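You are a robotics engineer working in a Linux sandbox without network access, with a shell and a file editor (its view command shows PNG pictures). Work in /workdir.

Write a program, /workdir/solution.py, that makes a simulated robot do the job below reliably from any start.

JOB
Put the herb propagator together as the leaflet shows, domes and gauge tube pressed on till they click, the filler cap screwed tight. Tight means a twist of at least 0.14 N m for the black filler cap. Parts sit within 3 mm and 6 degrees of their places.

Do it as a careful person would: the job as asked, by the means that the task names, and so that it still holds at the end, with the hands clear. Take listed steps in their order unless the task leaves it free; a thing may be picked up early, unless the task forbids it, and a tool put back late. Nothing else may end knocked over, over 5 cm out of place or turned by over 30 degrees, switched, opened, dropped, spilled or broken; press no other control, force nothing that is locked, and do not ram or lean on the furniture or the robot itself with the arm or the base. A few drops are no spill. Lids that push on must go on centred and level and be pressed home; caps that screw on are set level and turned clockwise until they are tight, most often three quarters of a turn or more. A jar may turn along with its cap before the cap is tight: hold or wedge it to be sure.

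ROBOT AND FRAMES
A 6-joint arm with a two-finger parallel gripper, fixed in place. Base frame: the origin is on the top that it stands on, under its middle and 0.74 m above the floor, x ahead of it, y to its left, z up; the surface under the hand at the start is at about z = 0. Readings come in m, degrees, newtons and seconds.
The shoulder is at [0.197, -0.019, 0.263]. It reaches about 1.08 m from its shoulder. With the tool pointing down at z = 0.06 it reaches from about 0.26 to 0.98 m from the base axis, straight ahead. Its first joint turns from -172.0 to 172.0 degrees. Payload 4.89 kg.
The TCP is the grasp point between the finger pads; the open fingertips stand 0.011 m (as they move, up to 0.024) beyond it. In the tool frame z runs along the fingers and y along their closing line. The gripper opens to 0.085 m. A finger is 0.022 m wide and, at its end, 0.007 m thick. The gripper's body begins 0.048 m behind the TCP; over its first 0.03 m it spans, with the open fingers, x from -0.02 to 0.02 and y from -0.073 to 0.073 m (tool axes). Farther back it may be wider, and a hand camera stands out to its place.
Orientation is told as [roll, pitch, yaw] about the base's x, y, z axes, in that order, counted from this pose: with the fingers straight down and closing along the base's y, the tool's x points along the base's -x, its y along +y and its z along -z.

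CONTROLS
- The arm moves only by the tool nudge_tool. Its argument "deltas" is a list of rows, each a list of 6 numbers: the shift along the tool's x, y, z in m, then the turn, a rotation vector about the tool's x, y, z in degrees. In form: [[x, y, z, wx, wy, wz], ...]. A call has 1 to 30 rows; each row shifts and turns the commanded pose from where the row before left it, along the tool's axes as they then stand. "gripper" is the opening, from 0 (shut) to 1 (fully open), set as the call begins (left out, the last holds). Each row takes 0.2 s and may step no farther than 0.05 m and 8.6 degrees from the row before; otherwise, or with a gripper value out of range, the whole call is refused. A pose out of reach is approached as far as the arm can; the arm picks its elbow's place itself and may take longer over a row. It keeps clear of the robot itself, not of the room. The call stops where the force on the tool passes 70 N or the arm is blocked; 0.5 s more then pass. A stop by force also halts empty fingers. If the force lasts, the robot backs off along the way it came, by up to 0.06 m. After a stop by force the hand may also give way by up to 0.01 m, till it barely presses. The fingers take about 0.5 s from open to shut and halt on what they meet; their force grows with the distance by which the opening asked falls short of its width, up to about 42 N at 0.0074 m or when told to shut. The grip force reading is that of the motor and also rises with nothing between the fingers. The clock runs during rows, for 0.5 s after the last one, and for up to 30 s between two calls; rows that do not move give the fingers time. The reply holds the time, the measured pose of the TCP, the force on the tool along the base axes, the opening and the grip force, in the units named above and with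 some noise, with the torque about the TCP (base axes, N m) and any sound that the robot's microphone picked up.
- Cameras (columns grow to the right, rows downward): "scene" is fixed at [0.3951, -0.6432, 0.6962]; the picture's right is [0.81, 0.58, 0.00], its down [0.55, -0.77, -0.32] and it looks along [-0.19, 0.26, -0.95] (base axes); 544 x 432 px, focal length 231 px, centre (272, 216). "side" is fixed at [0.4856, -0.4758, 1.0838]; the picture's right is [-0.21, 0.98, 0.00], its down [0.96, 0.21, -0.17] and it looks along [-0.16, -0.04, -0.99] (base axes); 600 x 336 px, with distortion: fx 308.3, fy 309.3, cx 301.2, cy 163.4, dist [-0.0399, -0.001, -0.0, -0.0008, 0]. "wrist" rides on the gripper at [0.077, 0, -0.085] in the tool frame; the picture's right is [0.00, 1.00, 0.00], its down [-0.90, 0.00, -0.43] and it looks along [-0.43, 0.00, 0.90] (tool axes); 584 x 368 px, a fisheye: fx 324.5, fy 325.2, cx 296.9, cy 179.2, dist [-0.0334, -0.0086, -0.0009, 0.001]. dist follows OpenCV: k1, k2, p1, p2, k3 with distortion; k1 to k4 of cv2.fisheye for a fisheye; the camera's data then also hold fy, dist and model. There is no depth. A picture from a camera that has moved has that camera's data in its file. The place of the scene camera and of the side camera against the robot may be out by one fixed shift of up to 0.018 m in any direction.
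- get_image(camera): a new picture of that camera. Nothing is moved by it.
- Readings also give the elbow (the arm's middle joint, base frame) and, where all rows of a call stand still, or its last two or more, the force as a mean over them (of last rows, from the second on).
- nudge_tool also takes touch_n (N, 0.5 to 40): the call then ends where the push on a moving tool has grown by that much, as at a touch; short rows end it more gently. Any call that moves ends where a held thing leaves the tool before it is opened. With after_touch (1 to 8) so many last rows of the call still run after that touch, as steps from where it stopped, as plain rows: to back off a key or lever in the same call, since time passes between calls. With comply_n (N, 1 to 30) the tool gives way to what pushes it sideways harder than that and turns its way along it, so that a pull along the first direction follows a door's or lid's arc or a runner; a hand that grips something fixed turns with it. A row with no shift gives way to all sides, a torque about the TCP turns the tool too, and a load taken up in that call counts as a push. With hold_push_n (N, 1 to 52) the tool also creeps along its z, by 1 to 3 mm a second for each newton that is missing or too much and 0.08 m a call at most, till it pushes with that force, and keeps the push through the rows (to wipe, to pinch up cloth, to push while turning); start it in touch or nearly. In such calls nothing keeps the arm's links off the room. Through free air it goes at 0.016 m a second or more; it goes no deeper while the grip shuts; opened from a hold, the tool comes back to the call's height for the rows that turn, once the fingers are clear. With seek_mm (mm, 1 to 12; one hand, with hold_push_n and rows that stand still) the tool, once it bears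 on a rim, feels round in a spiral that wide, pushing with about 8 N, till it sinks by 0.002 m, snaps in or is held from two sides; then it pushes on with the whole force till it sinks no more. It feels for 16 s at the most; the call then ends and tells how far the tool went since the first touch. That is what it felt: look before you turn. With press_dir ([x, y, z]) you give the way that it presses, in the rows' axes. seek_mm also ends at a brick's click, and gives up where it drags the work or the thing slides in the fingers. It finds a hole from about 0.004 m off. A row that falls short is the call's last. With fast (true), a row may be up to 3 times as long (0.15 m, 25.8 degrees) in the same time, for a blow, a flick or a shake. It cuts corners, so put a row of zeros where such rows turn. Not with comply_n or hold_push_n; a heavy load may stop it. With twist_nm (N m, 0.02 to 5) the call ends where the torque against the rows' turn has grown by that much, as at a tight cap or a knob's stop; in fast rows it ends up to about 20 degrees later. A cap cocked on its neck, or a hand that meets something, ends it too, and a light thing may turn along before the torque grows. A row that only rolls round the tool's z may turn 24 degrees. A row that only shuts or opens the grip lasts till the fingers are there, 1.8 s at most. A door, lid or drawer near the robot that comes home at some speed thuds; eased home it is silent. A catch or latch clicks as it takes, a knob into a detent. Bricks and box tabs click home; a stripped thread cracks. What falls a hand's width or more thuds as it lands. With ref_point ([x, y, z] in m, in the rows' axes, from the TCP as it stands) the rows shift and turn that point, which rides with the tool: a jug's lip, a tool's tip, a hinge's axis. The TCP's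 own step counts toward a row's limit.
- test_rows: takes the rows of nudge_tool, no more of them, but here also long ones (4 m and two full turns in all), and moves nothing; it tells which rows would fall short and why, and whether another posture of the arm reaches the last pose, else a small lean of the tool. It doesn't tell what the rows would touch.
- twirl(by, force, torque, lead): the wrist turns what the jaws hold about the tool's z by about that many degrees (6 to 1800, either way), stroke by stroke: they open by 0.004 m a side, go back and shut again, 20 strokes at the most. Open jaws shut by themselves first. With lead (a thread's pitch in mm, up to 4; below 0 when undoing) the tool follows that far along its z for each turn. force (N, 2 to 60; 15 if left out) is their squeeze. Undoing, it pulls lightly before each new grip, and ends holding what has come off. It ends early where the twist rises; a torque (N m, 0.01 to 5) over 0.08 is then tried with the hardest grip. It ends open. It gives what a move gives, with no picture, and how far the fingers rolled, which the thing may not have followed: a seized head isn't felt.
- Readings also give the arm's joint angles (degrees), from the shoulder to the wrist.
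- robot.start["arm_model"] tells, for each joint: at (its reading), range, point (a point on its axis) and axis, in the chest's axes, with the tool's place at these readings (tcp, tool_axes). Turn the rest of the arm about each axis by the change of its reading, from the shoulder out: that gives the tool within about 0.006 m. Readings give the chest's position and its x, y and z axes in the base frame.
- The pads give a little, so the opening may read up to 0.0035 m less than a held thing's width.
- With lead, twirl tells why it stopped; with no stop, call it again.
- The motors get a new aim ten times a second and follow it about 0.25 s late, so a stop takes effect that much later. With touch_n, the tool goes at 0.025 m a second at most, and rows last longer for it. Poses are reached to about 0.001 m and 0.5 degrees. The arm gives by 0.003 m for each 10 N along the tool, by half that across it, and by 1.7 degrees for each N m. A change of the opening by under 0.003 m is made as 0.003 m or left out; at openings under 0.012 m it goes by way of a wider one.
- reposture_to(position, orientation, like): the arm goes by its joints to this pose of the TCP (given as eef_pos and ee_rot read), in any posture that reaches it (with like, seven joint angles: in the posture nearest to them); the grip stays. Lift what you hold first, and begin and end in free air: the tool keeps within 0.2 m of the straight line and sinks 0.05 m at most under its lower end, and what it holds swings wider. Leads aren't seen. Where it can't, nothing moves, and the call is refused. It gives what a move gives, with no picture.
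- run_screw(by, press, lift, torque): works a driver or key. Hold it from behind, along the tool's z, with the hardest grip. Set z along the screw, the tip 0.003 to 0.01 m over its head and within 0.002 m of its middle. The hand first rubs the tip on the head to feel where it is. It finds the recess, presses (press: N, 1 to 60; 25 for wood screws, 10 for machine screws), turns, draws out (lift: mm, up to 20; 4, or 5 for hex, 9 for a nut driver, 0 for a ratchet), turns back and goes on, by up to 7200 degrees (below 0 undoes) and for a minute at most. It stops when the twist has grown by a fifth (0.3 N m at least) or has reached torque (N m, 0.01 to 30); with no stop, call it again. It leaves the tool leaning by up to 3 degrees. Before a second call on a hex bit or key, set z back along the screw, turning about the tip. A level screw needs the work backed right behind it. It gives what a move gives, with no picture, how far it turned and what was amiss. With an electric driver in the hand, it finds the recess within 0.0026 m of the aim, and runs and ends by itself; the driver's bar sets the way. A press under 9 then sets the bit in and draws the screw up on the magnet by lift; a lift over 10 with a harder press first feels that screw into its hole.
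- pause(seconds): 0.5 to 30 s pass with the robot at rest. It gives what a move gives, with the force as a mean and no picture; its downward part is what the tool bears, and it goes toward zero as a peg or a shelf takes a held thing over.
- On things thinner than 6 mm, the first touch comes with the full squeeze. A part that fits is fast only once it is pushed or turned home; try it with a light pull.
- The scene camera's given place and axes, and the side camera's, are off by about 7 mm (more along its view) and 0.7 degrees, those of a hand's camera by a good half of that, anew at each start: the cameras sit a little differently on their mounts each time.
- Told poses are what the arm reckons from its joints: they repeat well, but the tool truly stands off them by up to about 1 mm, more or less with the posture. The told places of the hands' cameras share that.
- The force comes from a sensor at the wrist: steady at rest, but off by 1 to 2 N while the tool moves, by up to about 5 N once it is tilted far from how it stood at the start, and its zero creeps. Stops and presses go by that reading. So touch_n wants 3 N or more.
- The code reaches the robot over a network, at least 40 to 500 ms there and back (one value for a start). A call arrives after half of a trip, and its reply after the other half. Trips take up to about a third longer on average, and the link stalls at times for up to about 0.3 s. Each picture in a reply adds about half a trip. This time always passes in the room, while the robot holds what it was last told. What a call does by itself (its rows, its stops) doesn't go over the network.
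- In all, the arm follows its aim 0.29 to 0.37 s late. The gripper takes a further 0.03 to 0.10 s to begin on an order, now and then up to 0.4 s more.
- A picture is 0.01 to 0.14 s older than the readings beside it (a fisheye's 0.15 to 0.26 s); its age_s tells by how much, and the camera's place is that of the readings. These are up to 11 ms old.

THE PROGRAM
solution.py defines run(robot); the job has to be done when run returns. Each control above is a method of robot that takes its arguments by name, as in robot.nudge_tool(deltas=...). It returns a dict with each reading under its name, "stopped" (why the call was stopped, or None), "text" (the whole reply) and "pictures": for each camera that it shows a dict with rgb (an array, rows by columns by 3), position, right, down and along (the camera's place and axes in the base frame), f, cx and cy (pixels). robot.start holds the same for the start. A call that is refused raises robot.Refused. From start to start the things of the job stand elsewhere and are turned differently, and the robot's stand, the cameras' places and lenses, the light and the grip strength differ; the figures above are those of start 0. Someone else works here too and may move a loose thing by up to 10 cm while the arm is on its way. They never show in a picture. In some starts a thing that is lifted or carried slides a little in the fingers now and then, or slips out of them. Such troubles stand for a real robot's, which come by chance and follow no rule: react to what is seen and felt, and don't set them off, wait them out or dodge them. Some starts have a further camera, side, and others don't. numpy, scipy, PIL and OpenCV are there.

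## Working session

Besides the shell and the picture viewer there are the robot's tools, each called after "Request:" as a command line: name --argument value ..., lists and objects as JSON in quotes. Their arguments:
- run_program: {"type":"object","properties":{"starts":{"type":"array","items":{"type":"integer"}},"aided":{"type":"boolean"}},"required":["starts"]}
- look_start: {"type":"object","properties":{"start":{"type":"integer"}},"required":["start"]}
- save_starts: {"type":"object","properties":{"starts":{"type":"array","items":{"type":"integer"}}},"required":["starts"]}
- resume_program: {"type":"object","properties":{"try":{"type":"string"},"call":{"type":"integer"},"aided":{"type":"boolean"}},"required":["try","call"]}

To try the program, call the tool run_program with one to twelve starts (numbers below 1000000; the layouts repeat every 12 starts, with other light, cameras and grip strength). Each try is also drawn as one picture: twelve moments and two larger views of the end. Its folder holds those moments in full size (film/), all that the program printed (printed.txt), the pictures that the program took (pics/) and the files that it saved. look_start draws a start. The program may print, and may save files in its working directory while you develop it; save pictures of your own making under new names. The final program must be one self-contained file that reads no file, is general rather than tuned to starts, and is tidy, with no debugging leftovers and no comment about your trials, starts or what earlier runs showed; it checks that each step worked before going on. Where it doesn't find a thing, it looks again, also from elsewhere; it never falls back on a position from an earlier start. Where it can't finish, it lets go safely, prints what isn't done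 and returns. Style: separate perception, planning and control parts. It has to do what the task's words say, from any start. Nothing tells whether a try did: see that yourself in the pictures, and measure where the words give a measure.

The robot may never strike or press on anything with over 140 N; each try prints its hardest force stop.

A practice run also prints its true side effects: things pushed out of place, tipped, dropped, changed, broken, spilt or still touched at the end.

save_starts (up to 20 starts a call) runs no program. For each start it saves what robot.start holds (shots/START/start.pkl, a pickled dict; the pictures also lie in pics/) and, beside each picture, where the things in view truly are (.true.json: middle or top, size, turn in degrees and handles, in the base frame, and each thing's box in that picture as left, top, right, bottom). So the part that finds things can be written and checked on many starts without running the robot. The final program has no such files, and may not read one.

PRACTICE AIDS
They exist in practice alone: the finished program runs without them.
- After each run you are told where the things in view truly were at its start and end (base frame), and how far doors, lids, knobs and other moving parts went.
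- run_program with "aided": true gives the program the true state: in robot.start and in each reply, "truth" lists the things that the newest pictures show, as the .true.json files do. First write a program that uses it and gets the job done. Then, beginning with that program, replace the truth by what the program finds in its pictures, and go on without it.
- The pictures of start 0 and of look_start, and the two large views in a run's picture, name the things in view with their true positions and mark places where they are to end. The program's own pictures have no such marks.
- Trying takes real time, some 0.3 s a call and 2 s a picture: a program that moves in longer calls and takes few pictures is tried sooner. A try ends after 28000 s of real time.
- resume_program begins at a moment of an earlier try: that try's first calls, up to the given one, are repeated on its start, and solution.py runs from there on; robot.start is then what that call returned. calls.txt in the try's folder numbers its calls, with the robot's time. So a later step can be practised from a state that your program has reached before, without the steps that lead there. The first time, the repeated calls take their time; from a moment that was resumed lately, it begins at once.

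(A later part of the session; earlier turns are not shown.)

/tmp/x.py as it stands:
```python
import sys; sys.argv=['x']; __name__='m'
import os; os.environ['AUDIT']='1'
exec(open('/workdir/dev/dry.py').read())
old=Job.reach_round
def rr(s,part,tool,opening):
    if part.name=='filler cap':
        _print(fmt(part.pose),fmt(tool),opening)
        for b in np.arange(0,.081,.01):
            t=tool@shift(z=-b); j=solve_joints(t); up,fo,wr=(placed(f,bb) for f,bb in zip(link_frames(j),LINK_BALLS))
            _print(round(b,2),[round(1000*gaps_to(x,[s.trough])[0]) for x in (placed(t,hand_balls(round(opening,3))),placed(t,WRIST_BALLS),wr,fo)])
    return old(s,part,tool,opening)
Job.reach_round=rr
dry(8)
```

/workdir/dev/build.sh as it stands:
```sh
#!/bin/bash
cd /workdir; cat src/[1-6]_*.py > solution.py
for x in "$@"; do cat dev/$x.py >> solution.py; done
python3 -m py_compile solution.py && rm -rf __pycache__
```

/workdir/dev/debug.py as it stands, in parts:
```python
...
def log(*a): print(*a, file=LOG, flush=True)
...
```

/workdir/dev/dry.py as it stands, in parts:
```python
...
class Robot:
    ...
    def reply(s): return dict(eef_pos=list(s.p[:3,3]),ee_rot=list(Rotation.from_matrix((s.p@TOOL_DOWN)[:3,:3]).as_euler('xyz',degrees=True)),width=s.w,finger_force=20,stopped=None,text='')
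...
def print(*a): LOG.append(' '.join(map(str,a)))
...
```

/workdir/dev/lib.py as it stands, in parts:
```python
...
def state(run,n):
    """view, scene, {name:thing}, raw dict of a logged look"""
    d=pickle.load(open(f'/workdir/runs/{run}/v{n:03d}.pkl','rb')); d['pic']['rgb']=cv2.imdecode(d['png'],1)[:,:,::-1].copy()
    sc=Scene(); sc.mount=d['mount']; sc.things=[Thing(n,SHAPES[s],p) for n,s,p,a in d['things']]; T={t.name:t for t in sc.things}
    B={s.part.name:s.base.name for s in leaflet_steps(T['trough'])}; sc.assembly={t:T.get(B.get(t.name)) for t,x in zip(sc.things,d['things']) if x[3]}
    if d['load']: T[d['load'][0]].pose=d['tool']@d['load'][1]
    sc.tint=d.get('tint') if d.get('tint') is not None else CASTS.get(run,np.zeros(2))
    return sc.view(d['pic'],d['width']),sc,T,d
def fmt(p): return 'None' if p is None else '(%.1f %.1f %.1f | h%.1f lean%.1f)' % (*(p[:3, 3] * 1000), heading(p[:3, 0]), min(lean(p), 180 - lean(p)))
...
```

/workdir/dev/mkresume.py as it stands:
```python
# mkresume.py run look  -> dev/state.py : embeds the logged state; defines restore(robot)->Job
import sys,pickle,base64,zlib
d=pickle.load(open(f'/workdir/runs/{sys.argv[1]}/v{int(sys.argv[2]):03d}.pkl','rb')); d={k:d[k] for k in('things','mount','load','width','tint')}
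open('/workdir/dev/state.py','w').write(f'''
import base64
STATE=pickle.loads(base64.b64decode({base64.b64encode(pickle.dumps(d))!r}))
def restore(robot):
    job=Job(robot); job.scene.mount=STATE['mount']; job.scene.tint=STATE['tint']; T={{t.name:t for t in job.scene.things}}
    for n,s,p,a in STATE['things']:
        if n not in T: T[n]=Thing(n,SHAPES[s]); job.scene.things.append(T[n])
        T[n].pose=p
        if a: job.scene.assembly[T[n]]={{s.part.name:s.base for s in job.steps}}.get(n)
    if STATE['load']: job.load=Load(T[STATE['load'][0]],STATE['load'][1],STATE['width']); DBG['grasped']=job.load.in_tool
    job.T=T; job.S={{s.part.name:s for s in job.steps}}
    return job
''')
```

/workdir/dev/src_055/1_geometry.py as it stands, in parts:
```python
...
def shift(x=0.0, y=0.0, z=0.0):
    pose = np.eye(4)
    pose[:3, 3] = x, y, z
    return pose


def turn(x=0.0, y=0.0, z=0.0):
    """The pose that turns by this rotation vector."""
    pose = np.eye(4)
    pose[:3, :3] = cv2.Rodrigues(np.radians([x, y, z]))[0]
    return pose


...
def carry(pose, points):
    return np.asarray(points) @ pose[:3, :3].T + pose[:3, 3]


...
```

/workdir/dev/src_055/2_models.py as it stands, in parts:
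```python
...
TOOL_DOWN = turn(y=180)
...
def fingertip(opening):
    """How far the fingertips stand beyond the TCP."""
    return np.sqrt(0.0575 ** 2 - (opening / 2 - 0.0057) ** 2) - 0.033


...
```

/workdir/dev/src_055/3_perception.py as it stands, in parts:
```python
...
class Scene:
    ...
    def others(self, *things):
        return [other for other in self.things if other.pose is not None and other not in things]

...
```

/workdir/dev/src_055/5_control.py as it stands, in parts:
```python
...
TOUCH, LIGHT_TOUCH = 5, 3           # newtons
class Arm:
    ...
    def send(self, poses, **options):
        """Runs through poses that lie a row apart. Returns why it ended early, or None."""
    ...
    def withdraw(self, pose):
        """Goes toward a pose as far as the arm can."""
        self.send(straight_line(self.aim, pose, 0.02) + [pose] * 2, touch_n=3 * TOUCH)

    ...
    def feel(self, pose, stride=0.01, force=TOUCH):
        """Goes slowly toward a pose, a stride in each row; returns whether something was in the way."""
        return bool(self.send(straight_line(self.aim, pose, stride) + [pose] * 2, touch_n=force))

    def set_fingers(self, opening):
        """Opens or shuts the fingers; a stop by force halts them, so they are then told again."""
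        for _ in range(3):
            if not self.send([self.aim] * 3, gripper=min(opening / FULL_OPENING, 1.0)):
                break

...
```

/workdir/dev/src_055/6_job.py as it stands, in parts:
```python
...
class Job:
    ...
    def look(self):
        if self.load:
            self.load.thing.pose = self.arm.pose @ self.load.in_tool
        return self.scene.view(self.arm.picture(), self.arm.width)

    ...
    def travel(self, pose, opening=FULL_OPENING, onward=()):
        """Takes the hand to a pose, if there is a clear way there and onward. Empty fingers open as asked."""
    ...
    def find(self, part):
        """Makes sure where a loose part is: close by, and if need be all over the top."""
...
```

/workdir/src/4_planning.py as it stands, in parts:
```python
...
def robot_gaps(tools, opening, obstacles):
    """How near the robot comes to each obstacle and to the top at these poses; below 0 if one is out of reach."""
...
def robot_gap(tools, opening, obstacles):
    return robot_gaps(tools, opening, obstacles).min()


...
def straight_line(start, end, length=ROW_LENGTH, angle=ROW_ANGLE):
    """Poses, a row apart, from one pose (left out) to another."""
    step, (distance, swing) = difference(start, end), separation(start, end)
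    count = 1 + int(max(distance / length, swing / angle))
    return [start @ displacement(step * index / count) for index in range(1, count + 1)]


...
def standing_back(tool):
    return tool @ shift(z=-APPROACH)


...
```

Request:
run_program --starts '[155,156,157,158,159,160,161,162,163,164,165,166]'

```text
start 155: the program ran to its end; ended at 779 s after 407 calls; force stops 0; side effects: none; picture: runs/058_start155/film.png
truly, at the start (base frame, m): green herb trough middle [0.324, -0.514, 0.035], turned 91.0 degrees; felt wick bar middle [0.047, -0.821, 0.009], turned 180.0 degrees; red float middle [0.414, -0.26, 0.034], turned 14.0 degrees; cream pot deck middle [0.195, -0.532, 0.01], turned 97.0 degrees; orange basil pot middle [0.507, -0.641, 0.033], turned 24.0 degrees; yellow thyme pot middle [0.417, -0.827, 0.033], turned -127.0 degrees; blue mint pot middle [0.243, -0.76, 0.033], turned -128.0 degrees; clear dome middle [0.344, -0.223, 0.031], turned -3.0 degrees; clear dome middle [0.239, -0.294, 0.031], turned -88.0 degrees; clear dome middle [0.338, -0.133, 0.031], turned 143.0 degrees; clear gauge tube middle [0.178, -0.161, 0.013], turned 62.0 degrees; black filler cap middle [0.165, -0.282, 0.008], turned 48.0 degrees; herb propagator leaflet middle [-0.06, -0.471, 0.133], turned 92.0 degrees
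truly, at the end (base frame, m): green herb trough middle [0.324, -0.515, 0.035], turned 91.0 degrees; felt wick bar middle [0.324, -0.515, 0.015], turned -89.0 degrees; red float middle [0.322, -0.379, 0.04], turned -15.0 degrees; cream pot deck middle [0.323, -0.487, 0.056], turned 91.0 degrees; orange basil pot middle [0.325, -0.587, 0.058], turned 4.0 degrees; yellow thyme pot middle [0.324, -0.516, 0.058], turned -126.0 degrees; blue mint pot middle [0.323, -0.444, 0.058], turned -112.0 degrees; clear dome middle [0.324, -0.516, 0.103], turned -16.0 degrees; clear dome middle [0.325, -0.587, 0.103], turned -87.0 degrees; clear dome middle [0.323, -0.444, 0.103], turned 114.0 degrees; clear gauge tube middle [0.322, -0.38, 0.076], turned 106.0 degrees; black filler cap middle [0.327, -0.655, 0.065], turned -100.0 degrees; herb propagator leaflet middle [-0.06, -0.471, 0.133], turned 92.0 degrees
orange pot: the arm stopped on its way (stopped in row 5: the held thing left the tool; the commanded pose is now the measured one)
The propagator is put together.

start 156: the program ran to its end; ended at 724 s after 382 calls; force stops 0; side effects: none; picture: runs/058_start156/film.png
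truly, at the start (base frame, m): green herb trough middle [0.264, -0.516, 0.035], turned 87.0 degrees; felt wick bar middle [0.228, -0.814, 0.009], turned 167.0 degrees; red float middle [0.123, -0.383, 0.034], turned 24.0 degrees; cream pot deck middle [0.116, -0.559, 0.01], turned 90.0 degrees; orange basil pot middle [0.008, -0.771, 0.033], turned 15.0 degrees; yellow thyme pot middle [0.285, -0.979, 0.033], turned 28.0 degrees; blue mint pot middle [0.461, -0.504, 0.033], turned -136.0 degrees; clear dome middle [0.194, -0.145, 0.031], turned 65.0 degrees; clear dome middle [0.454, -0.356, 0.031], turned -132.0 degrees; clear dome middle [0.261, -0.253, 0.031], turned -21.0 degrees; clear gauge tube middle [0.156, -0.321, 0.013], turned 154.0 degrees; black filler cap middle [0.319, -0.159, 0.008], turned 34.0 degrees
truly, at the end (base frame, m): green herb trough middle [0.264, -0.516, 0.035], turned 87.0 degrees; felt wick bar middle [0.265, -0.515, 0.015], turned 87.0 degrees; red float middle [0.271, -0.381, 0.04], turned 37.0 degrees; cream pot deck middle [0.266, -0.488, 0.056], turned 87.0 degrees; orange basil pot middle [0.26, -0.587, 0.058], turned -33.0 degrees; yellow thyme pot middle [0.265, -0.517, 0.058], turned 25.0 degrees; blue mint pot middle [0.267, -0.445, 0.058], turned -154.0 degrees; clear dome middle [0.26, -0.587, 0.103], turned 62.0 degrees; clear dome middle [0.265, -0.517, 0.103], turned -151.0 degrees; clear dome middle [0.267, -0.445, 0.103], turned -24.0 degrees; clear gauge tube middle [0.271, -0.381, 0.076], turned 90.0 degrees; black filler cap middle [0.257, -0.656, 0.065], turned -162.0 degrees; herb propagator leaflet middle [-0.066, -0.505, 0.133], turned 92.0 degrees
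The propagator is put together.

start 157: the program ran to its end; ended at 810 s after 420 calls; force stops 0; side effects: none; picture: runs/058_start157/film.png
truly, at the start (base frame, m): green herb trough middle [0.569, -0.219, 0.035], turned 179.0 degrees; felt wick bar middle [0.874, -0.411, 0.009], turned -84.0 degrees; red float middle [0.247, -0.036, 0.034], turned 143.0 degrees; cream pot deck middle [0.594, -0.361, 0.01], turned -9.0 degrees; orange basil pot middle [0.736, 0.019, 0.033], turned 166.0 degrees; yellow thyme pot middle [0.583, -0.036, 0.033], turned 55.0 degrees; blue mint pot middle [0.808, -0.243, 0.033], turned -23.0 degrees; clear dome middle [0.303, -0.215, 0.031], turned 91.0 degrees; clear dome middle [0.204, -0.202, 0.031], turned -34.0 degrees; clear dome middle [0.176, -0.371, 0.031], turned 80.0 degrees; clear gauge tube middle [0.342, -0.333, 0.013], turned -75.0 degrees; black filler cap middle [0.328, -0.137, 0.008], turned -74.0 degrees
truly, at the end (base frame, m): green herb trough middle [0.569, -0.218, 0.035], turned 179.0 degrees; felt wick bar middle [0.569, -0.219, 0.015], turned -1.0 degrees; red float middle [0.435, -0.218, 0.04], turned -157.0 degrees; cream pot deck middle [0.541, -0.219, 0.056], turned 179.0 degrees; orange basil pot middle [0.642, -0.219, 0.058], turned 150.0 degrees; yellow thyme pot middle [0.57, -0.22, 0.058], turned 39.0 degrees; blue mint pot middle [0.498, -0.219, 0.058], turned -39.0 degrees; clear dome middle [0.642, -0.219, 0.103], turned 120.0 degrees; clear dome middle [0.57, -0.22, 0.103], turned -20.0 degrees; clear dome middle [0.498, -0.219, 0.103], turned 124.0 degrees; clear gauge tube middle [0.434, -0.218, 0.076], turned 92.0 degrees; black filler cap middle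 [0.709, -0.22, 0.065], turned 136.0 degrees; herb propagator leaflet middle [0.52, -0.563, 0.133], turned -180.0 degrees
The propagator is put together.

start 158: the program ran to its end; ended at 658 s after 376 calls; force stops 0; side effects: none; picture: runs/058_start158/film.png
truly, at the start (base frame, m): green herb trough middle [0.145, 0.555, 0.035], turned 88.0 degrees; felt wick bar middle [-0.041, 0.275, 0.009], turned 102.0 degrees; red float middle [0.093, 0.773, 0.034], turned 158.0 degrees; cream pot deck middle [0.006, 0.531, 0.01], turned 80.0 degrees; orange basil pot middle [0.183, 0.298, 0.033], turned 104.0 degrees; yellow thyme pot middle [0.247, 0.161, 0.033], turned -100.0 degrees; blue mint pot middle [0.314, 0.408, 0.033], turned 93.0 degrees; clear dome middle [0.012, 0.804, 0.031], turned 168.0 degrees; clear dome middle [0.248, 0.696, 0.031], turned 177.0 degrees; clear dome middle [0.3, 0.601, 0.031], turned 100.0 degrees; clear gauge tube middle [0.092, 0.945, 0.013], turned -1.0 degrees; black filler cap middle [0.277, 0.777, 0.008], turned -114.0 degrees; herb propagator leaflet middle [-0.211, 0.619, 0.133], turned 91.0 degrees
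truly, at the end (base frame, m): green herb trough middle [0.144, 0.554, 0.035], turned 88.0 degrees; felt wick bar middle [0.144, 0.554, 0.015], turned 88.0 degrees; red float middle [0.148, 0.689, 0.04], turned 170.0 degrees; cream pot deck middle [0.145, 0.581, 0.056], turned 88.0 degrees; orange basil pot middle [0.142, 0.482, 0.058], turned 117.0 degrees; yellow thyme pot middle [0.144, 0.552, 0.058], turned -72.0 degrees; blue mint pot middle [0.147, 0.625, 0.058], turned 121.0 degrees; clear dome middle [0.142, 0.482, 0.103], turned 137.0 degrees; clear dome middle [0.147, 0.625, 0.103], turned -170.0 degrees; clear dome middle [0.144, 0.552, 0.103], turned 113.0 degrees; clear gauge tube middle [0.148, 0.688, 0.076], turned 17.0 degrees; black filler cap middle [0.14, 0.414, 0.065], turned 66.0 degrees; herb propagator leaflet middle [-0.211, 0.619, 0.133], turned 91.0 degrees
The propagator is put together.

start 159: the program ran to its end; ended at 824 s after 398 calls; force stops 0; side effects: none; picture: runs/058_start159/film.png
truly, at the start (base frame, m): green herb trough middle [0.395, -0.462, 0.035], turned 172.0 degrees; felt wick bar middle [0.276, -0.853, 0.009], turned -163.0 degrees; red float middle [0.342, -0.167, 0.034], turned -95.0 degrees; cream pot deck middle [0.133, -0.387, 0.01], turned -83.0 degrees; orange basil pot middle [0.154, -0.707, 0.033], turned -4.0 degrees; yellow thyme pot middle [0.376, -0.715, 0.033], turned -101.0 degrees; blue mint pot middle [0.311, -0.604, 0.033], turned 123.0 degrees; clear dome middle [0.3, -0.073, 0.031], turned 144.0 degrees; clear dome middle [0.482, -0.321, 0.031], turned -126.0 degrees; clear dome middle [0.382, -0.306, 0.031], turned 120.0 degrees; clear gauge tube middle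 [0.283, -0.183, 0.013], turned -6.0 degrees; black filler cap middle [0.244, -0.323, 0.008], turned 35.0 degrees; herb propagator leaflet middle [-0.064, -0.47, 0.133], turned 90.0 degrees
truly, at the end (base frame, m): green herb trough middle [0.395, -0.461, 0.035], turned 172.0 degrees; felt wick bar middle [0.394, -0.462, 0.015], turned -8.0 degrees; red float middle [0.261, -0.443, 0.04], turned -132.0 degrees; cream pot deck middle [0.366, -0.458, 0.056], turned 172.0 degrees; orange basil pot middle [0.466, -0.472, 0.058], turned 18.0 degrees; yellow thyme pot middle [0.393, -0.463, 0.058], turned -94.0 degrees; blue mint pot middle [0.323, -0.453, 0.058], turned 130.0 degrees; clear dome middle [0.323, -0.453, 0.103], turned 91.0 degrees; clear dome middle [0.393, -0.463, 0.103], turned -150.0 degrees; clear dome middle [0.466, -0.472, 0.103], turned 111.0 degrees; clear gauge tube middle [0.26, -0.444, 0.076], turned 114.0 degrees; black filler cap middle [0.534, -0.48, 0.065], turned -122.0 degrees; herb propagator leaflet middle [-0.064, -0.47, 0.133], turned 90.0 degrees
pot deck: it is not seen where it was
The propagator is put together.

start 160: the program ran to its end; ended at 718 s after 402 calls; force stops 0; side effects: none; picture: runs/058_start160/film.png
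truly, at the start (base frame, m): green herb trough middle [0.551, -0.137, 0.035], turned -179.0 degrees; felt wick bar middle [0.86, -0.349, 0.009], turned 143.0 degrees; red float middle [0.282, -0.131, 0.034], turned -116.0 degrees; cream pot deck middle [0.521, -0.258, 0.01], turned 179.0 degrees; orange basil pot middle [0.787, -0.177, 0.033], turned 57.0 degrees; yellow thyme pot middle [0.934, -0.074, 0.033], turned -123.0 degrees; blue mint pot middle [0.642, 0.07, 0.033], turned -4.0 degrees; clear dome middle [0.355, 0.049, 0.031], turned -123.0 degrees; clear dome middle [0.075, -0.251, 0.031], turned 74.0 degrees; clear dome middle [0.571, -0.026, 0.031], turned -86.0 degrees; clear gauge tube middle [0.162, -0.142, 0.013], turned 97.0 degrees; black filler cap middle [0.229, -0.025, 0.008], turned 28.0 degrees; herb propagator leaflet middle [0.515, -0.437, 0.133], turned 175.0 degrees
truly, at the end (base frame, m): green herb trough middle [0.552, -0.137, 0.035], turned -179.0 degrees; felt wick bar middle [0.552, -0.138, 0.015], turned -179.0 degrees; red float middle [0.417, -0.14, 0.04], turned -70.0 degrees; cream pot deck middle [0.524, -0.137, 0.056], turned -179.0 degrees; orange basil pot middle [0.625, -0.136, 0.058], turned 58.0 degrees; yellow thyme pot middle [0.553, -0.138, 0.058], turned -136.0 degrees; blue mint pot middle [0.481, -0.139, 0.058], turned -33.0 degrees; clear dome middle [0.553, -0.138, 0.103], turned -137.0 degrees; clear dome middle [0.481, -0.139, 0.103], turned 104.0 degrees; clear dome middle [0.625, -0.136, 0.103], turned -100.0 degrees; clear gauge tube middle [0.418, -0.139, 0.076], turned 12.0 degrees; black filler cap middle [0.691, -0.135, 0.065], turned -135.0 degrees; herb propagator leaflet middle [0.515, -0.437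, 0.133], turned 175.0 degrees
The propagator is put together.

start 161: the program ran to its end; ended at 843 s after 456 calls; force stops 0; side effects: none; picture: runs/058_start161/film.png
truly, at the start (base frame, m): green herb trough middle [0.399, -0.625, 0.035], turned 148.0 degrees; felt wick bar middle [0.057, -0.869, 0.009], turned 38.0 degrees; red float middle [0.347, -0.427, 0.034], turned -82.0 degrees; cream pot deck middle [0.126, -0.522, 0.01], turned -103.0 degrees; orange basil pot middle [0.346, -0.818, 0.033], turned -28.0 degrees; yellow thyme pot middle [0.458, -0.928, 0.033], turned 46.0 degrees; blue mint pot middle [0.246, -0.879, 0.033], turned -38.0 degrees; clear dome middle [0.145, -0.289, 0.031], turned -43.0 degrees; clear dome middle [0.445, -0.415, 0.031], turned -172.0 degrees; clear dome middle [0.428, -0.326, 0.031], turned 107.0 degrees; clear gauge tube middle [0.489, -0.135, 0.013], turned 23.0 degrees; black filler cap middle [0.236, -0.404, 0.008], turned -18.0 degrees
truly, at the end (base frame, m): green herb trough middle [0.399, -0.625, 0.035], turned 148.0 degrees; felt wick bar middle [0.399, -0.625, 0.015], turned 148.0 degrees; red float middle [0.284, -0.553, 0.04], turned -37.0 degrees; cream pot deck middle [0.375, -0.61, 0.056], turned 148.0 degrees; orange basil pot middle [0.46, -0.664, 0.058], turned -15.0 degrees; yellow thyme pot middle [0.4, -0.626, 0.058], turned 160.0 degrees; blue mint pot middle [0.338, -0.588, 0.058], turned -24.0 degrees; clear dome middle [0.338, -0.588, 0.103], turned -15.0 degrees; clear dome middle [0.4, -0.626, 0.103], turned 170.0 degrees; clear dome middle [0.46, -0.664, 0.103], turned 105.0 degrees; clear gauge tube middle [0.285, -0.554, 0.076], turned -78.0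 degrees; black filler cap middle [0.518, -0.7, 0.065], turned -170.0 degrees; herb propagator leaflet middle [-0.064, -0.483, 0.133], turned 89.0 degrees
yellow pot: the arm stopped on its way (stopped in row 6: the held thing left the tool; the commanded pose is now the measured one)
The propagator is put together.

start 162: the program ran to its end; ended at 666 s after 358 calls; force stops 0; side effects: none; picture: runs/058_start162/film.png
truly, at the start (base frame, m): green herb trough middle [0.548, -0.108, 0.035], turned -152.0 degrees; felt wick bar middle [0.778, -0.499, 0.009], turned 82.0 degrees; red float middle [0.3, -0.383, 0.034], turned -127.0 degrees; cream pot deck middle [0.572, -0.34, 0.01], turned -170.0 degrees; orange basil pot middle [0.921, -0.357, 0.033], turned 12.0 degrees; yellow thyme pot middle [0.778, -0.105, 0.033], turned 14.0 degrees; blue mint pot middle [0.897, -0.206, 0.033], turned 112.0 degrees; clear dome middle [0.284, -0.104, 0.031], turned 15.0 degrees; clear dome middle [0.24, -0.297, 0.031], turned -153.0 degrees; clear dome middle [0.142, -0.276, 0.031], turned -44.0 degrees; clear gauge tube middle [0.38, -0.301, 0.013], turned 74.0 degrees; black filler cap middle [0.201, -0.122, 0.008], turned -73.0 degrees; herb propagator leaflet middle [0.52, -0.563, 0.133], turned -180.0 degrees
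truly, at the end (base frame, m): green herb trough middle [0.548, -0.108, 0.035], turned -152.0 degrees; felt wick bar middle [0.548, -0.108, 0.015], turned 28.0 degrees; red float middle [0.428, -0.17, 0.04], turned -115.0 degrees; cream pot deck middle [0.523, -0.121, 0.056], turned -152.0 degrees; orange basil pot middle [0.613, -0.075, 0.058], turned 55.0 degrees; yellow thyme pot middle [0.549, -0.108, 0.058], turned -2.0 degrees; blue mint pot middle [0.485, -0.141, 0.058], turned 110.0 degrees; clear dome middle [0.613, -0.075, 0.103], turned 29.0 degrees; clear dome middle [0.549, -0.108, 0.103], turned -110.0 degrees; clear dome middle [0.485, -0.141, 0.103], turned 29.0 degrees; clear gauge tube middle [0.429, -0.171, 0.076], turned 101.0 degrees; black filler cap middle [0.672, -0.043, 0.065], turned 121.0 degrees; herb propagator leaflet middle [0.52, -0.563, 0.133], turned -180.0 degrees
wick bar: it is not seen where it was
The propagator is put together.

start 163: the program ran to its end; ended at 309 s after 90 calls; force stops 0; side effects: none; picture: runs/058_start163/film.png
truly, at the start (base frame, m): green herb trough middle [0.259, -0.523, 0.035], turned 91.0 degrees; felt wick bar middle [0.053, -0.847, 0.009], turned -61.0 degrees; red float middle [0.2, -0.296, 0.034], turned -106.0 degrees; cream pot deck middle [0.14, -0.52, 0.01], turned 90.0 degrees; orange basil pot middle [0.368, -0.585, 0.033], turned 84.0 degrees; yellow thyme pot middle [0.168, -0.86, 0.033], turned 111.0 degrees; blue mint pot middle [0.418, -0.852, 0.033], turned -3.0 degrees; clear dome middle [0.293, -0.247, 0.031], turned -136.0 degrees; clear dome middle [0.185, -0.171, 0.031], turned 118.0 degrees; clear dome middle [0.437, -0.393, 0.031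], turned -146.0 degrees; clear gauge tube middle [0.524, -0.408, 0.013], turned -104.0 degrees; black filler cap middle [0.109, -0.306, 0.008], turned 169.0 degrees
truly, at the end (base frame, m): green herb trough middle [0.259, -0.523, 0.035], turned 91.0 degrees; felt wick bar middle [-0.021, -0.876, 0.009], turned -52.0 degrees; red float middle [0.2, -0.296, 0.034], turned -106.0 degrees; cream pot deck middle [0.14, -0.52, 0.01], turned 90.0 degrees; orange basil pot middle [0.368, -0.585, 0.033], turned 84.0 degrees; yellow thyme pot middle [0.135, -0.775, 0.033], turned 111.0 degrees; blue mint pot middle [0.418, -0.852, 0.033], turned -3.0 degrees; clear dome middle [0.293, -0.247, 0.031], turned -136.0 degrees; clear dome middle [0.185, -0.171, 0.031], turned 118.0 degrees; clear dome middle [0.437, -0.393, 0.031], turned -146.0 degrees; clear gauge tube middle [0.524, -0.408, 0.013], turned -104.0 degrees; black filler cap middle [0.109, -0.306, 0.008], turned 169.0 degrees; herb propagator leaflet middle [-0.048, -0.51, 0.133], turned 96.0 degrees
wick bar: it is not seen where it was
wick bar: it cannot be gripped where it lies
wick bar: it cannot be gripped where it lies
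wick bar: it cannot be gripped where it lies
wick bar: it cannot be gripped where it lies
wick bar: it cannot be gripped where it lies
wick bar: it cannot be gripped where it lies
wick bar: it cannot be gripped where it lies
wick bar: it cannot be gripped where it lies
wick bar: it cannot be gripped where it lies
Stopped: the wick bar could not be fitted. Not done: wick bar, float, pot deck, gauge tube, filler cap, orange pot, yellow pot, blue pot, dome of the orange pot, dome of the yellow pot, dome of the blue pot.

start 164: the program ran to its end; ended at 913 s after 460 calls; force stops 0; side effects: none; picture: runs/058_start164/film.png
truly, at the start (base frame, m): green herb trough middle [0.215, -0.536, 0.035], turned 136.0 degrees; felt wick bar middle [0.36, -0.844, 0.009], turned 98.0 degrees; red float middle [0.198, -0.279, 0.034], turned 39.0 degrees; cream pot deck middle [0.102, -0.605, 0.01], turned 129.0 degrees; orange basil pot middle [0.415, -0.456, 0.033], turned -106.0 degrees; yellow thyme pot middle [0.415, -0.723, 0.033], turned -28.0 degrees; blue mint pot middle [0.499, -0.606, 0.033], turned 159.0 degrees; clear dome middle [-0.142, -0.274, 0.031], turned -43.0 degrees; clear dome middle [0.038, -0.346, 0.031], turned -152.0 degrees; clear dome middle [0.296, -0.39, 0.031], turned -135.0 degrees; clear gauge tube middle [-0.053, -0.461, 0.013], turned -92.0 degrees; black filler cap middle [-0.047, -0.316, 0.008], turned 166.0 degrees
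truly, at the end (base frame, m): green herb trough middle [0.216, -0.535, 0.035], turned 137.0 degrees; felt wick bar middle [0.216, -0.534, 0.015], turned 137.0 degrees; red float middle [0.118, -0.441, 0.04], turned 86.0 degrees; cream pot deck middle [0.195, -0.516, 0.056], turned 137.0 degrees; orange basil pot middle [0.267, -0.585, 0.058], turned -141.0 degrees; yellow thyme pot middle [0.215, -0.536, 0.058], turned -36.0 degrees; blue mint pot middle [0.163, -0.487, 0.058], turned 131.0 degrees; clear dome middle [0.163, -0.487, 0.103], turned 4.0 degrees; clear dome middle [0.215, -0.536, 0.103], turned 165.0 degrees; clear dome middle [0.267, -0.585, 0.103], turned -148.0 degrees; clear gauge tube middle [0.117, -0.443, 0.076], turned -118.0 degrees; black filler cap middle [0.318, -0.631, 0.065], turned 94.0 degrees; herb propagator leaflet middle [-0.082, -0.678, 0.133], turned 132.0 degrees
The propagator is put together.

start 165: the program ran to its end; ended at 672 s after 368 calls; force stops 0; side effects: none; picture: runs/058_start165/film.png
truly, at the start (base frame, m): green herb trough middle [0.284, -0.52, 0.035], turned 90.0 degrees; felt wick bar middle [0.048, -0.813, 0.009], turned -167.0 degrees; red float middle [0.173, -0.299, 0.034], turned -130.0 degrees; cream pot deck middle [0.163, -0.594, 0.01], turned 91.0 degrees; orange basil pot middle [0.425, -0.513, 0.033], turned 91.0 degrees; yellow thyme pot middle [0.439, -0.632, 0.033], turned -140.0 degrees; blue mint pot middle [0.287, -0.762, 0.033], turned -110.0 degrees; clear dome middle [0.423, -0.278, 0.031], turned 111.0 degrees; clear dome middle [0.142, -0.386, 0.031], turned -14.0 degrees; clear dome middle [0.402, -0.382, 0.031], turned -104.0 degrees; clear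 gauge tube middle [0.256, -0.06, 0.013], turned 94.0 degrees; black filler cap middle [0.302, -0.227, 0.008], turned 175.0 degrees
truly, at the end (base frame, m): green herb trough middle [0.285, -0.52, 0.035], turned 90.0 degrees; felt wick bar middle [0.285, -0.52, 0.015], turned -90.0 degrees; red float middle [0.284, -0.384, 0.04], turned -129.0 degrees; cream pot deck middle [0.284, -0.492, 0.056], turned 90.0 degrees; orange basil pot middle [0.283, -0.593, 0.058], turned 76.0 degrees; yellow thyme pot middle [0.283, -0.52, 0.058], turned -140.0 degrees; blue mint pot middle [0.284, -0.45, 0.058], turned -90.0 degrees; clear dome middle [0.284, -0.45, 0.103], turned 96.0 degrees; clear dome middle [0.283, -0.593, 0.103], turned 0.0 degrees; clear dome middle [0.283, -0.52, 0.103], turned -118.0 degrees; clear gauge tube middle [0.284, -0.386, 0.076], turned 88.0 degrees; black filler cap middle [0.285, -0.66, 0.065], turned -19.0 degrees; herb propagator leaflet middle [-0.064, -0.52, 0.133], turned 90.0 degrees
The propagator is put together.

start 166: the program ran to its end; ended at 685 s after 385 calls; force stops 0; side effects: none; picture: runs/058_start166/film.png
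truly, at the start (base frame, m): green herb trough middle [0.385, -0.563, 0.035], turned 20.0 degrees; felt wick bar middle [0.153, -0.771, 0.009], turned 86.0 degrees; red float middle [0.242, -0.28, 0.034], turned -169.0 degrees; cream pot deck middle [0.142, -0.459, 0.01], turned 89.0 degrees; orange basil pot middle [0.281, -0.732, 0.033], turned 152.0 degrees; yellow thyme pot middle [0.319, -0.873, 0.033], turned 3.0 degrees; blue mint pot middle [0.409, -0.753, 0.033], turned -2.0 degrees; clear dome middle [0.198, -0.123, 0.031], turned -135.0 degrees; clear dome middle [0.436, -0.398, 0.031], turned -164.0 degrees; clear dome middle [0.412, -0.083, 0.031], turned 77.0 degrees; clear gauge tube middle [0.361, -0.288, 0.013], turned 179.0 degrees; black filler cap middle [0.287, -0.374, 0.008], turned -149.0 degrees
truly, at the end (base frame, m): green herb trough middle [0.384, -0.562, 0.035], turned 20.0 degrees; felt wick bar middle [0.385, -0.562, 0.015], turned 20.0 degrees; red float middle [0.512, -0.516, 0.04], turned -165.0 degrees; cream pot deck middle [0.411, -0.552, 0.056], turned 19.0 degrees; orange basil pot middle [0.316, -0.587, 0.058], turned 157.0 degrees; yellow thyme pot middle [0.384, -0.562, 0.058], turned 8.0 degrees; blue mint pot middle [0.452, -0.539, 0.058], turned 3.0 degrees; clear dome middle [0.384, -0.562, 0.103], turned -130.0 degrees; clear dome middle [0.316, -0.587, 0.103], turned 172.0 degrees; clear dome middle [0.452, -0.539, 0.103], turned 36.0 degrees; clear gauge tube middle [0.511, -0.517, 0.076], turned 112.0 degrees; black filler cap middle [0.253, -0.609, 0.065], turned 24.0 degrees
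pot deck: it is not seen where it was
The propagator is put together.
```

```bash
cd /workdir; grep -n "search wick\|SHOVE\|grasp" runs/058_start163/log.txt | head -20; cat > /tmp/w7.py <<'E'
exec(open('dev/lib.py').read())
v,sc,T,d=state('058_start163',int(sys.argv[1]))
print(fmt(T['leaflet'].pose),fmt(T['wick bar'].pose))
ob=[T['leaflet'],T['wall'],T['trough'],T['pot deck']]
K=list(product((0,20,30,40,50,60,70),range(-60,76,15),(0,90,180,270)))
turns=[turn(z=side)@turn(y=slant)@turn(z=roll)@TOOL_DOWN@shift(z=-fingertip(0.0)) for slant,side,roll in K]
for z in (0.012,0.026):
  print('z',z,'x:',np.arange(-.12,.07,.03).round(2))
  for y in np.arange(-.78,-1.0,-.04):
    row=[]
    for x in np.arange(-.12,.07,.03):
        g=[robot_gaps([shift(x,y,z)@t],0.0,ob) for t in turns]; g=[min(a[:-1].min(),1 if a[-1]>0.001 else -1) for a in g]; i=np.argmax(g)
        row.append('%4d %-14s'%(max(-99,1000*g[i]),K[i]))
    print('%.2f'%y,*row)
E
ls runs/058_start163/v*.pkl | tail -1; OMP_NUM_THREADS=1 python3 /tmp/w7.py 18; wc -l /tmp/mvC.txt; grep -v " OK " /tmp/mvC.txt | cut -c1-200
```

```text
11:    search wick bar 0.92 (55.3 -847.9 0.0 | h118.4 lean0.0)  27.0s
23:    search wick bar 0.80 (54.2 -847.7 0.0 | h118.8 lean0.0)  3.0s
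25:  grasp wick bar 90 (57.9 -848.5 32.3 | h116.7 lean15.6) gap3.0
30:    search wick bar 0.92 (-20.1 -876.8 0.0 | h127.7 lean0.0)  1.2s
32:    search wick bar 0.93 (-20.3 -876.9 0.0 | h127.7 lean0.0)  1.1s
34:!!! SHOVE None 20.5s
35:  grasp yellow pot 0 (169.1 -861.2 62.5 | h90.0 lean0.0) gap16.4
46:    search wick bar 0.90 (-19.7 -876.4 0.0 | h127.8 lean0.0)  1.7s
48:!!! SHOVE None 27.3s
51:    search wick bar 0.87 (-20.1 -876.5 0.0 | h127.9 lean0.0)  1.4s
53:!!! SHOVE None 49.0s
56:    search wick bar 0.90 (-19.8 -876.5 0.0 | h127.8 lean0.0)  2.8s
58:!!! SHOVE None 19.2s
61:    search wick bar 0.90 (-19.6 -876.2 0.0 | h127.8 lean0.0)  1.2s
63:!!! SHOVE None 15.2s
66:    search wick bar 0.93 (-19.9 -876.4 0.0 | h127.7 lean0.0)  0.9s
68:!!! SHOVE None 18.5s
71:    search wick bar 0.92 (-19.8 -876.5 0.0 | h128.0 lean0.0)  1.5s
73:!!! SHOVE None 43.0s
76:    search wick bar 0.90 (-19.6 -876.5 0.0 | h127.7 lean0.0)  3.4s
runs/058_start163/v024.pkl
(45.8 -497.6 0.0 | h6.7 lean0.0) (-20.1 -876.5 0.0 | h127.9 lean0.0)
z 0.012 x: [-0.12 -0.09 -0.06 -0.03  0.    0.03  0.06]
-0.78  -46 (60, -15, 0)    -24 (60, -15, 0)      0 (60, -15, 0)     26 (60, -15, 0)     38 (50, -15, 90)    44 (40, 0, 270)     49 (50, -15, 0)  
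-0.82  -41 (60, -15, 0)    -17 (60, -15, 0)      6 (60, -15, 0)     21 (60, -15, 0)     27 (40, -15, 180)   34 (50, 15, 90)     53 (30, -15, 0)  
-0.86  -44 (50, -15, 0)    -22 (50, -15, 0)    -10 (40, -15, 0)     14 (60, 0, 0)       24 (40, 0, 0)       32 (40, 0, 0)       43 (30, 0, 0)    
-0.90  -50 (50, 0, 0)      -28 (50, 0, 0)       -5 (60, 0, 0)       15 (50, 0, 0)       14 (50, 15, 0)      23 (40, 15, 270)    31 (40, 15, 270) 
-0.94  -60 (50, 30, 90)    -45 (50, 15, 0)     -23 (50, 15, 0)      -1 (50, 15, 0)      16 (60, 15, 0)      25 (30, 15, 0)      23 (50, 15, 0)   
-0.98  -56 (50, 30, 90)    -66 (50, 45, 0)     -48 (40, 30, 0)     -26 (50, 30, 90)     -5 (50, 30, 0)      16 (50, 30, 0)      26 (40, 30, 0)   
z 0.026 x: [-0.12 -0.09 -0.06 -0.03  0.    0.03  0.06]
-0.78  -36 (60, -30, 90)   -14 (60, -30, 90)     6 (60, -15, 0)     32 (60, -15, 0)     43 (50, -15, 90)    43 (50, -15, 90)    47 (50, -15, 0)  
-0.82  -27 (70, -15, 0)    -12 (60, -15, 0)     12 (60, -15, 0)     25 (60, -15, 0)     34 (50, 0, 0)       42 (50, 0, 0)       43 (40, 0, 0)    
-0.86  -37 (50, -15, 0)    -15 (50, -15, 0)     -4 (60, 0, 0)       18 (70, 0, 0)       31 (40, 0, 0)       39 (40, 0, 0)       46 (40, 0, 0)    
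-0.90  -43 (50, 0, 0)      -21 (50, 0, 180)      1 (60, 0, 0)       22 (50, 0, 0)       18 (40, 0, 0)       29 (40, 15, 270)    38 (40, 15, 270) 
-0.94  -60 (50, 15, 90)    -38 (50, 15, 180)   -17 (50, 15, 0)       4 (50, 15, 180)    14 (50, 15, 0)      20 (40, 15, 270)    27 (50, 15, 0)   
-0.98  -60 (50, 30, 90)    -61 (30, 45, 180)   -41 (50, 30, 0)     -19 (50, 30, 90)      1 (50, 30, 0)      23 (50, 30, 0)      18 (50, 30, 0)   
204 /tmp/mvC.txt
```

View /workdir/runs/058_start163/film.png

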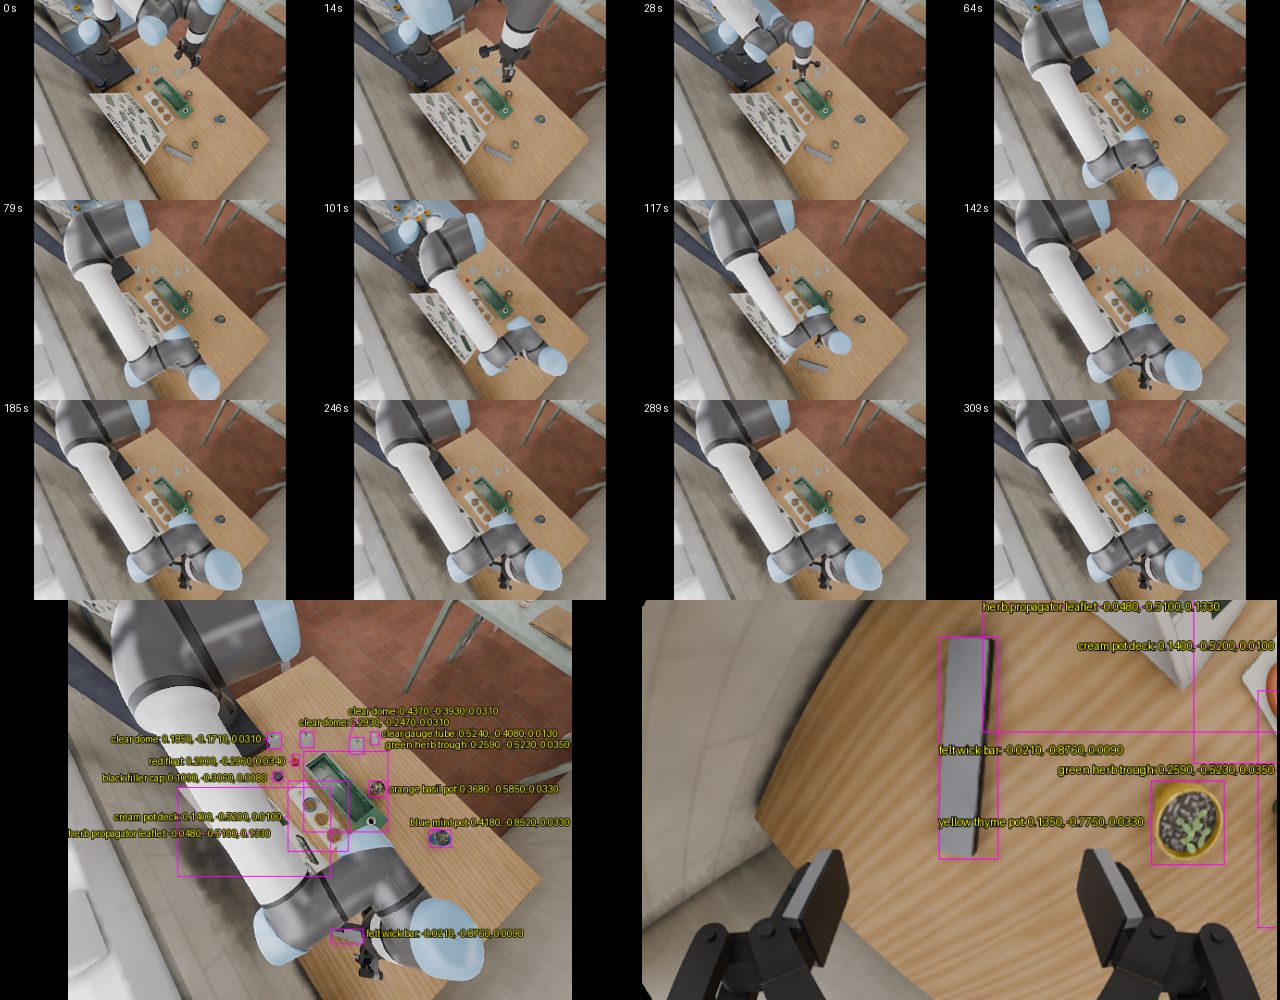

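```bash
cd /workdir; sed -n 26,36p runs/058_start163/log.txt; python3 dev/mkresume.py 058_start163 12; sed -n 30,48p runs/058_start163/calls.txt
```

```text
  look 10 (67.5 -850.3 67.2 | h116.3 lean15.7) call 31 t72 real210
    fit wick bar 1 0.03/0.03 >0.03 -0.0 0.0 -0.0 
!!! wick bar: it is not seen where it was
  look 11 (63.3 -831.9 125.2 | h60.0 lean0.2) call 35 t79 real214
    search wick bar 0.92 (-20.1 -876.8 0.0 | h127.7 lean0.0)  1.2s
  look 12 (15.6 -814.5 146.5 | h60.1 lean14.4) call 38 t82 real217
    search wick bar 0.93 (-20.3 -876.9 0.0 | h127.7 lean0.0)  1.1s
    fit yellow pot 1 0.80 >0.80 -0.2 -0.0 -0.0 
!!! SHOVE None 20.5s
  grasp yellow pot 0 (169.1 -861.2 62.5 | h90.0 lean0.0) gap16.4
  look 13 (169.5 -860.9 97.8 | h90.0 lean0.2) call 42 t101 real254
30 69.0 s nudge_tool
31 71.9 s nudge_tool
32 72.0 s get_image
33 76.5 s nudge_tool
34 76.7 s test_rows
35 79.4 s nudge_tool
36 79.5 s get_image
37 80.2 s test_rows
38 81.9 s nudge_tool
39 82.0 s get_image
40 95.6 s test_rows
41 97.8 s nudge_tool
42 100.7 s nudge_tool
43 100.8 s get_image
44 103.4 s nudge_tool
45 103.5 s get_image
46 105.2 s nudge_tool
47 106.8 s nudge_tool
48 106.9 s get_image
```

```bash
cd /workdir; cat > dev/exp.py <<'E'
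def run(robot):
    job=restore(robot); step=job.S['wick bar']; w=step.part; arm=job.arm
    job.find(w); log('wick',fmt(w.pose))
    arm.set_fingers(0.0)
    for along,slant,roll,force,way in ((-0.02,45,0,4,(0.04,0,0)),(0.0,45,0,8,(0.04,0,0)),(0.0,45,90,6,(0.03,0,0))):
        tip=carry(w.pose,(along,0,0.0184+0.012))
        start=shift(*tip)@turn(z=0)@turn(y=slant)@turn(z=roll)@TOOL_DOWN@shift(z=-fingertip(0.0))
        log('gap',robot_gap([start,shift(z=-.008)@start,standing_back(start)],0.0,job.scene.others(w)))
        if not job.travel(standing_back(start),0.0,[start]): log('no way'); continue
        log('feel',arm.feel(start),arm.feel(shift(z=-0.015)@start,0.002,LIGHT_TOUCH),fmt(arm.pose),arm.reply['contact_force'])
        end=shift(*way)@arm.aim
        r=arm.send([arm.aim]*3+straight_line(arm.aim,end,0.004),hold_push_n=force,press_dir=(-arm.aim[2,:3]).tolist()); arm.aim=arm.pose
        log('drag',r,fmt(arm.pose),arm.reply['contact_force'],arm.reply['text'][:300]); job.look()
        arm.withdraw(standing_back(arm.aim)); arm.set_fingers(0.085)
        job.find(w); log('wick',fmt(w.pose)); arm.set_fingers(0.0)
E
dev/build.sh debug state exp
```

```text
(no output)
```

Request:
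resume_program --try "058_start163" --call 39

```text
start 163: the program ran to its end; ended at 168 s after 41 calls; force stops 0; side effects: none; picture: runs/059_start163/film.png
truly, at the start (base frame, m): green herb trough middle [0.259, -0.523, 0.035], turned 91.0 degrees; felt wick bar middle [0.053, -0.847, 0.009], turned -61.0 degrees; red float middle [0.2, -0.296, 0.034], turned -106.0 degrees; cream pot deck middle [0.14, -0.52, 0.01], turned 90.0 degrees; orange basil pot middle [0.368, -0.585, 0.033], turned 84.0 degrees; yellow thyme pot middle [0.168, -0.86, 0.033], turned 111.0 degrees; blue mint pot middle [0.418, -0.852, 0.033], turned -3.0 degrees; clear dome middle [0.293, -0.247, 0.031], turned -136.0 degrees; clear dome middle [0.185, -0.171, 0.031], turned 118.0 degrees; clear dome middle [0.437, -0.393, 0.031], turned -146.0 degrees; clear gauge tube middle [0.524, -0.408, 0.013], turned -104.0 degrees; black filler cap middle [0.109, -0.306, 0.008], turned 169.0 degrees
truly, at the end (base frame, m): green herb trough middle [0.259, -0.523, 0.035], turned 91.0 degrees; felt wick bar middle [0.06, -0.877, 0.009], turned -51.0 degrees; red float middle [0.2, -0.296, 0.034], turned -106.0 degrees; cream pot deck middle [0.14, -0.52, 0.01], turned 90.0 degrees; orange basil pot middle [0.368, -0.585, 0.033], turned 84.0 degrees; yellow thyme pot middle [0.205, -0.845, 0.033], turned 118.0 degrees; blue mint pot middle [0.418, -0.852, 0.033], turned -3.0 degrees; clear dome middle [0.293, -0.247, 0.031], turned -136.0 degrees; clear dome middle [0.185, -0.171, 0.031], turned 118.0 degrees; clear dome middle [0.437, -0.393, 0.031], turned -146.0 degrees; clear gauge tube middle [0.524, -0.408, 0.013], turned -104.0 degrees;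 black filler cap middle [0.109, -0.306, 0.008], turned 169.0 degrees; herb propagator leaflet middle [-0.048, -0.51, 0.133], turned 96.0 degrees
```

```bash
cd /workdir; cat runs/059_start163/log.txt | cut -c1-420
```

```text
  look 1 (15.6 -814.4 146.7 | h60.1 lean14.4) call 2 t84 real23
    search wick bar 0.93 (-20.3 -877.3 0.0 | h127.8 lean0.0)  1.1s
    fit yellow pot 1 0.78/0.77 >0.78 -0.2 -0.3 -0.0 
wick (-20.3 -877.3 0.0 | h127.8 lean0.0)
gap 0.015036038969321056
    stop: row 5: touch by as much as was asked; the com | heard None (9.3 -893.4 43.0 | h179.7 lean44.8) [-1.7, -0.9, 1.1] w0.0
feel False True (9.3 -893.4 43.0 | h179.7 lean44.8) [-1.7, -0.9, 1.1]
drag None (48.6 -893.8 42.9 | h179.6 lean45.1) [-3.1, -0.4, 3.7] t: 100.8
eef_pos: [0.0486, -0.8938, 0.0429]
ee_rot: [-0.2, 45.1, -0.4]
contact_force: [-3.1, -0.4, 3.7]
ft_torque: [0.07, -0.2, -0.12]
width: 0.0
finger_force: 20.0
joint angles: [-88.3, 82.0, 0.0, 23.6, 103.8, 135.1, -87.3]
elbow: [0.0791, -0.4201, 0.322]
joints allow a turn about the tool's z of: 
  look 2 (48.6 -893.8 42.9 | h179.6 lean45.1) call 9 t101 real32
  look 3 (4.6 -876.9 101.1 | h-180.0 lean20.5) call 14 t111 real36
    search wick bar 0.88 (19.5 -877.6 0.0 | h128.1 lean0.0)  0.5s
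wick (19.5 -877.6 0.0 | h128.1 lean0.0)
gap 0.0073942276887132355
    stop: row 4: touch by as much as was asked; the com | heard None (36.6 -877.0 43.1 | h-179.9 lean45.0) [-0.7, -0.8, 1.7] w0.0
feel False True (36.6 -877.0 43.1 | h-179.9 lean45.0) [-0.7, -0.8, 1.7]
drag None (76.9 -878.1 43.1 | h179.9 lean45.1) [-4.5, -1.6, 8.5] t: 125.5
eef_pos: [0.0769, -0.8781, 0.0431]
ee_rot: [-0.3, 45.1, -0.1]
contact_force: [-4.5, -1.6, 8.5]
ft_torque: [0.03, -0.44, -0.09]
width: 0.0
finger_force: 20.5
joint angles: [-86.5, 78.6, 0.0, 30.5, 105.8, 135.0, -85.2]
elbow: [0.0931, -0.4149, 0.347]
joints allow a turn about the tool's z of:
  look 4 (76.9 -878.1 43.1 | h179.9 lean45.1) call 21 t126 real42
  look 5 (46.7 -878.8 101.9 | h163.6 lean22.0) call 26 t135 real46
    search wick bar 0.83 (60.6 -878.3 0.0 | h129.2 lean0.0)  0.5s
wick (60.6 -878.3 0.0 | h129.2 lean0.0)
gap -1.0
    stop: row 8: touch by as much as was asked; the com | heard None (95.3 -878.2 65.4 | h-90.1 lean44.6) [-1.6, -0.8, 0.4] w0.0
    stop: row 3: touch by as much as was asked; the com | heard None (95.4 -878.6 65.2 | h-90.1 lean44.6) [-1.8, -0.3, 0.9] w0.0
feel True True (95.4 -878.6 65.2 | h-90.1 lean44.6) [-1.8, -0.3, 0.9]
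drag None (125.7 -878.1 52.2 | h-90.2 lean44.4) [-2.5, -0.7, 4.5] t: 149.4
eef_pos: [0.1257, -0.8781, 0.0522]
ee_rot: [44.4, -0.2, 89.8]
contact_force: [-2.5, -0.7, 4.5]
ft_torque: [0.04, -0.52, -0.05]
width: 0.0
finger_force: 23.6
joint angles: [-83.5, 81.1, 0.0, 22.5, 96.9, 134.0, -170.7]
elbow: [0.1149, -0.416, 0.329]
joints allow a turn about the tool's z of: 
  look 6 (125.7 -878.1 52.2 | h-90.2 lean44.4) call 33 t149 real53
  look 7 (61.8 -859.9 123.7 | h90.3 lean0.4) call 39 t165 real59
    search wick bar 0.93 (61.1 -877.7 0.0 | h129.0 lean0.0)  0.5s
    fit yellow pot 1 0.24/0.26 >0.24 0.0 -0.0 0.0 
    search yellow pot 0.77 (206.4 -845.9 0.0 | h-0.0 lean0.0)  0.2s
wick (61.1 -877.7 0.0 | h129.0 lean0.0)
```

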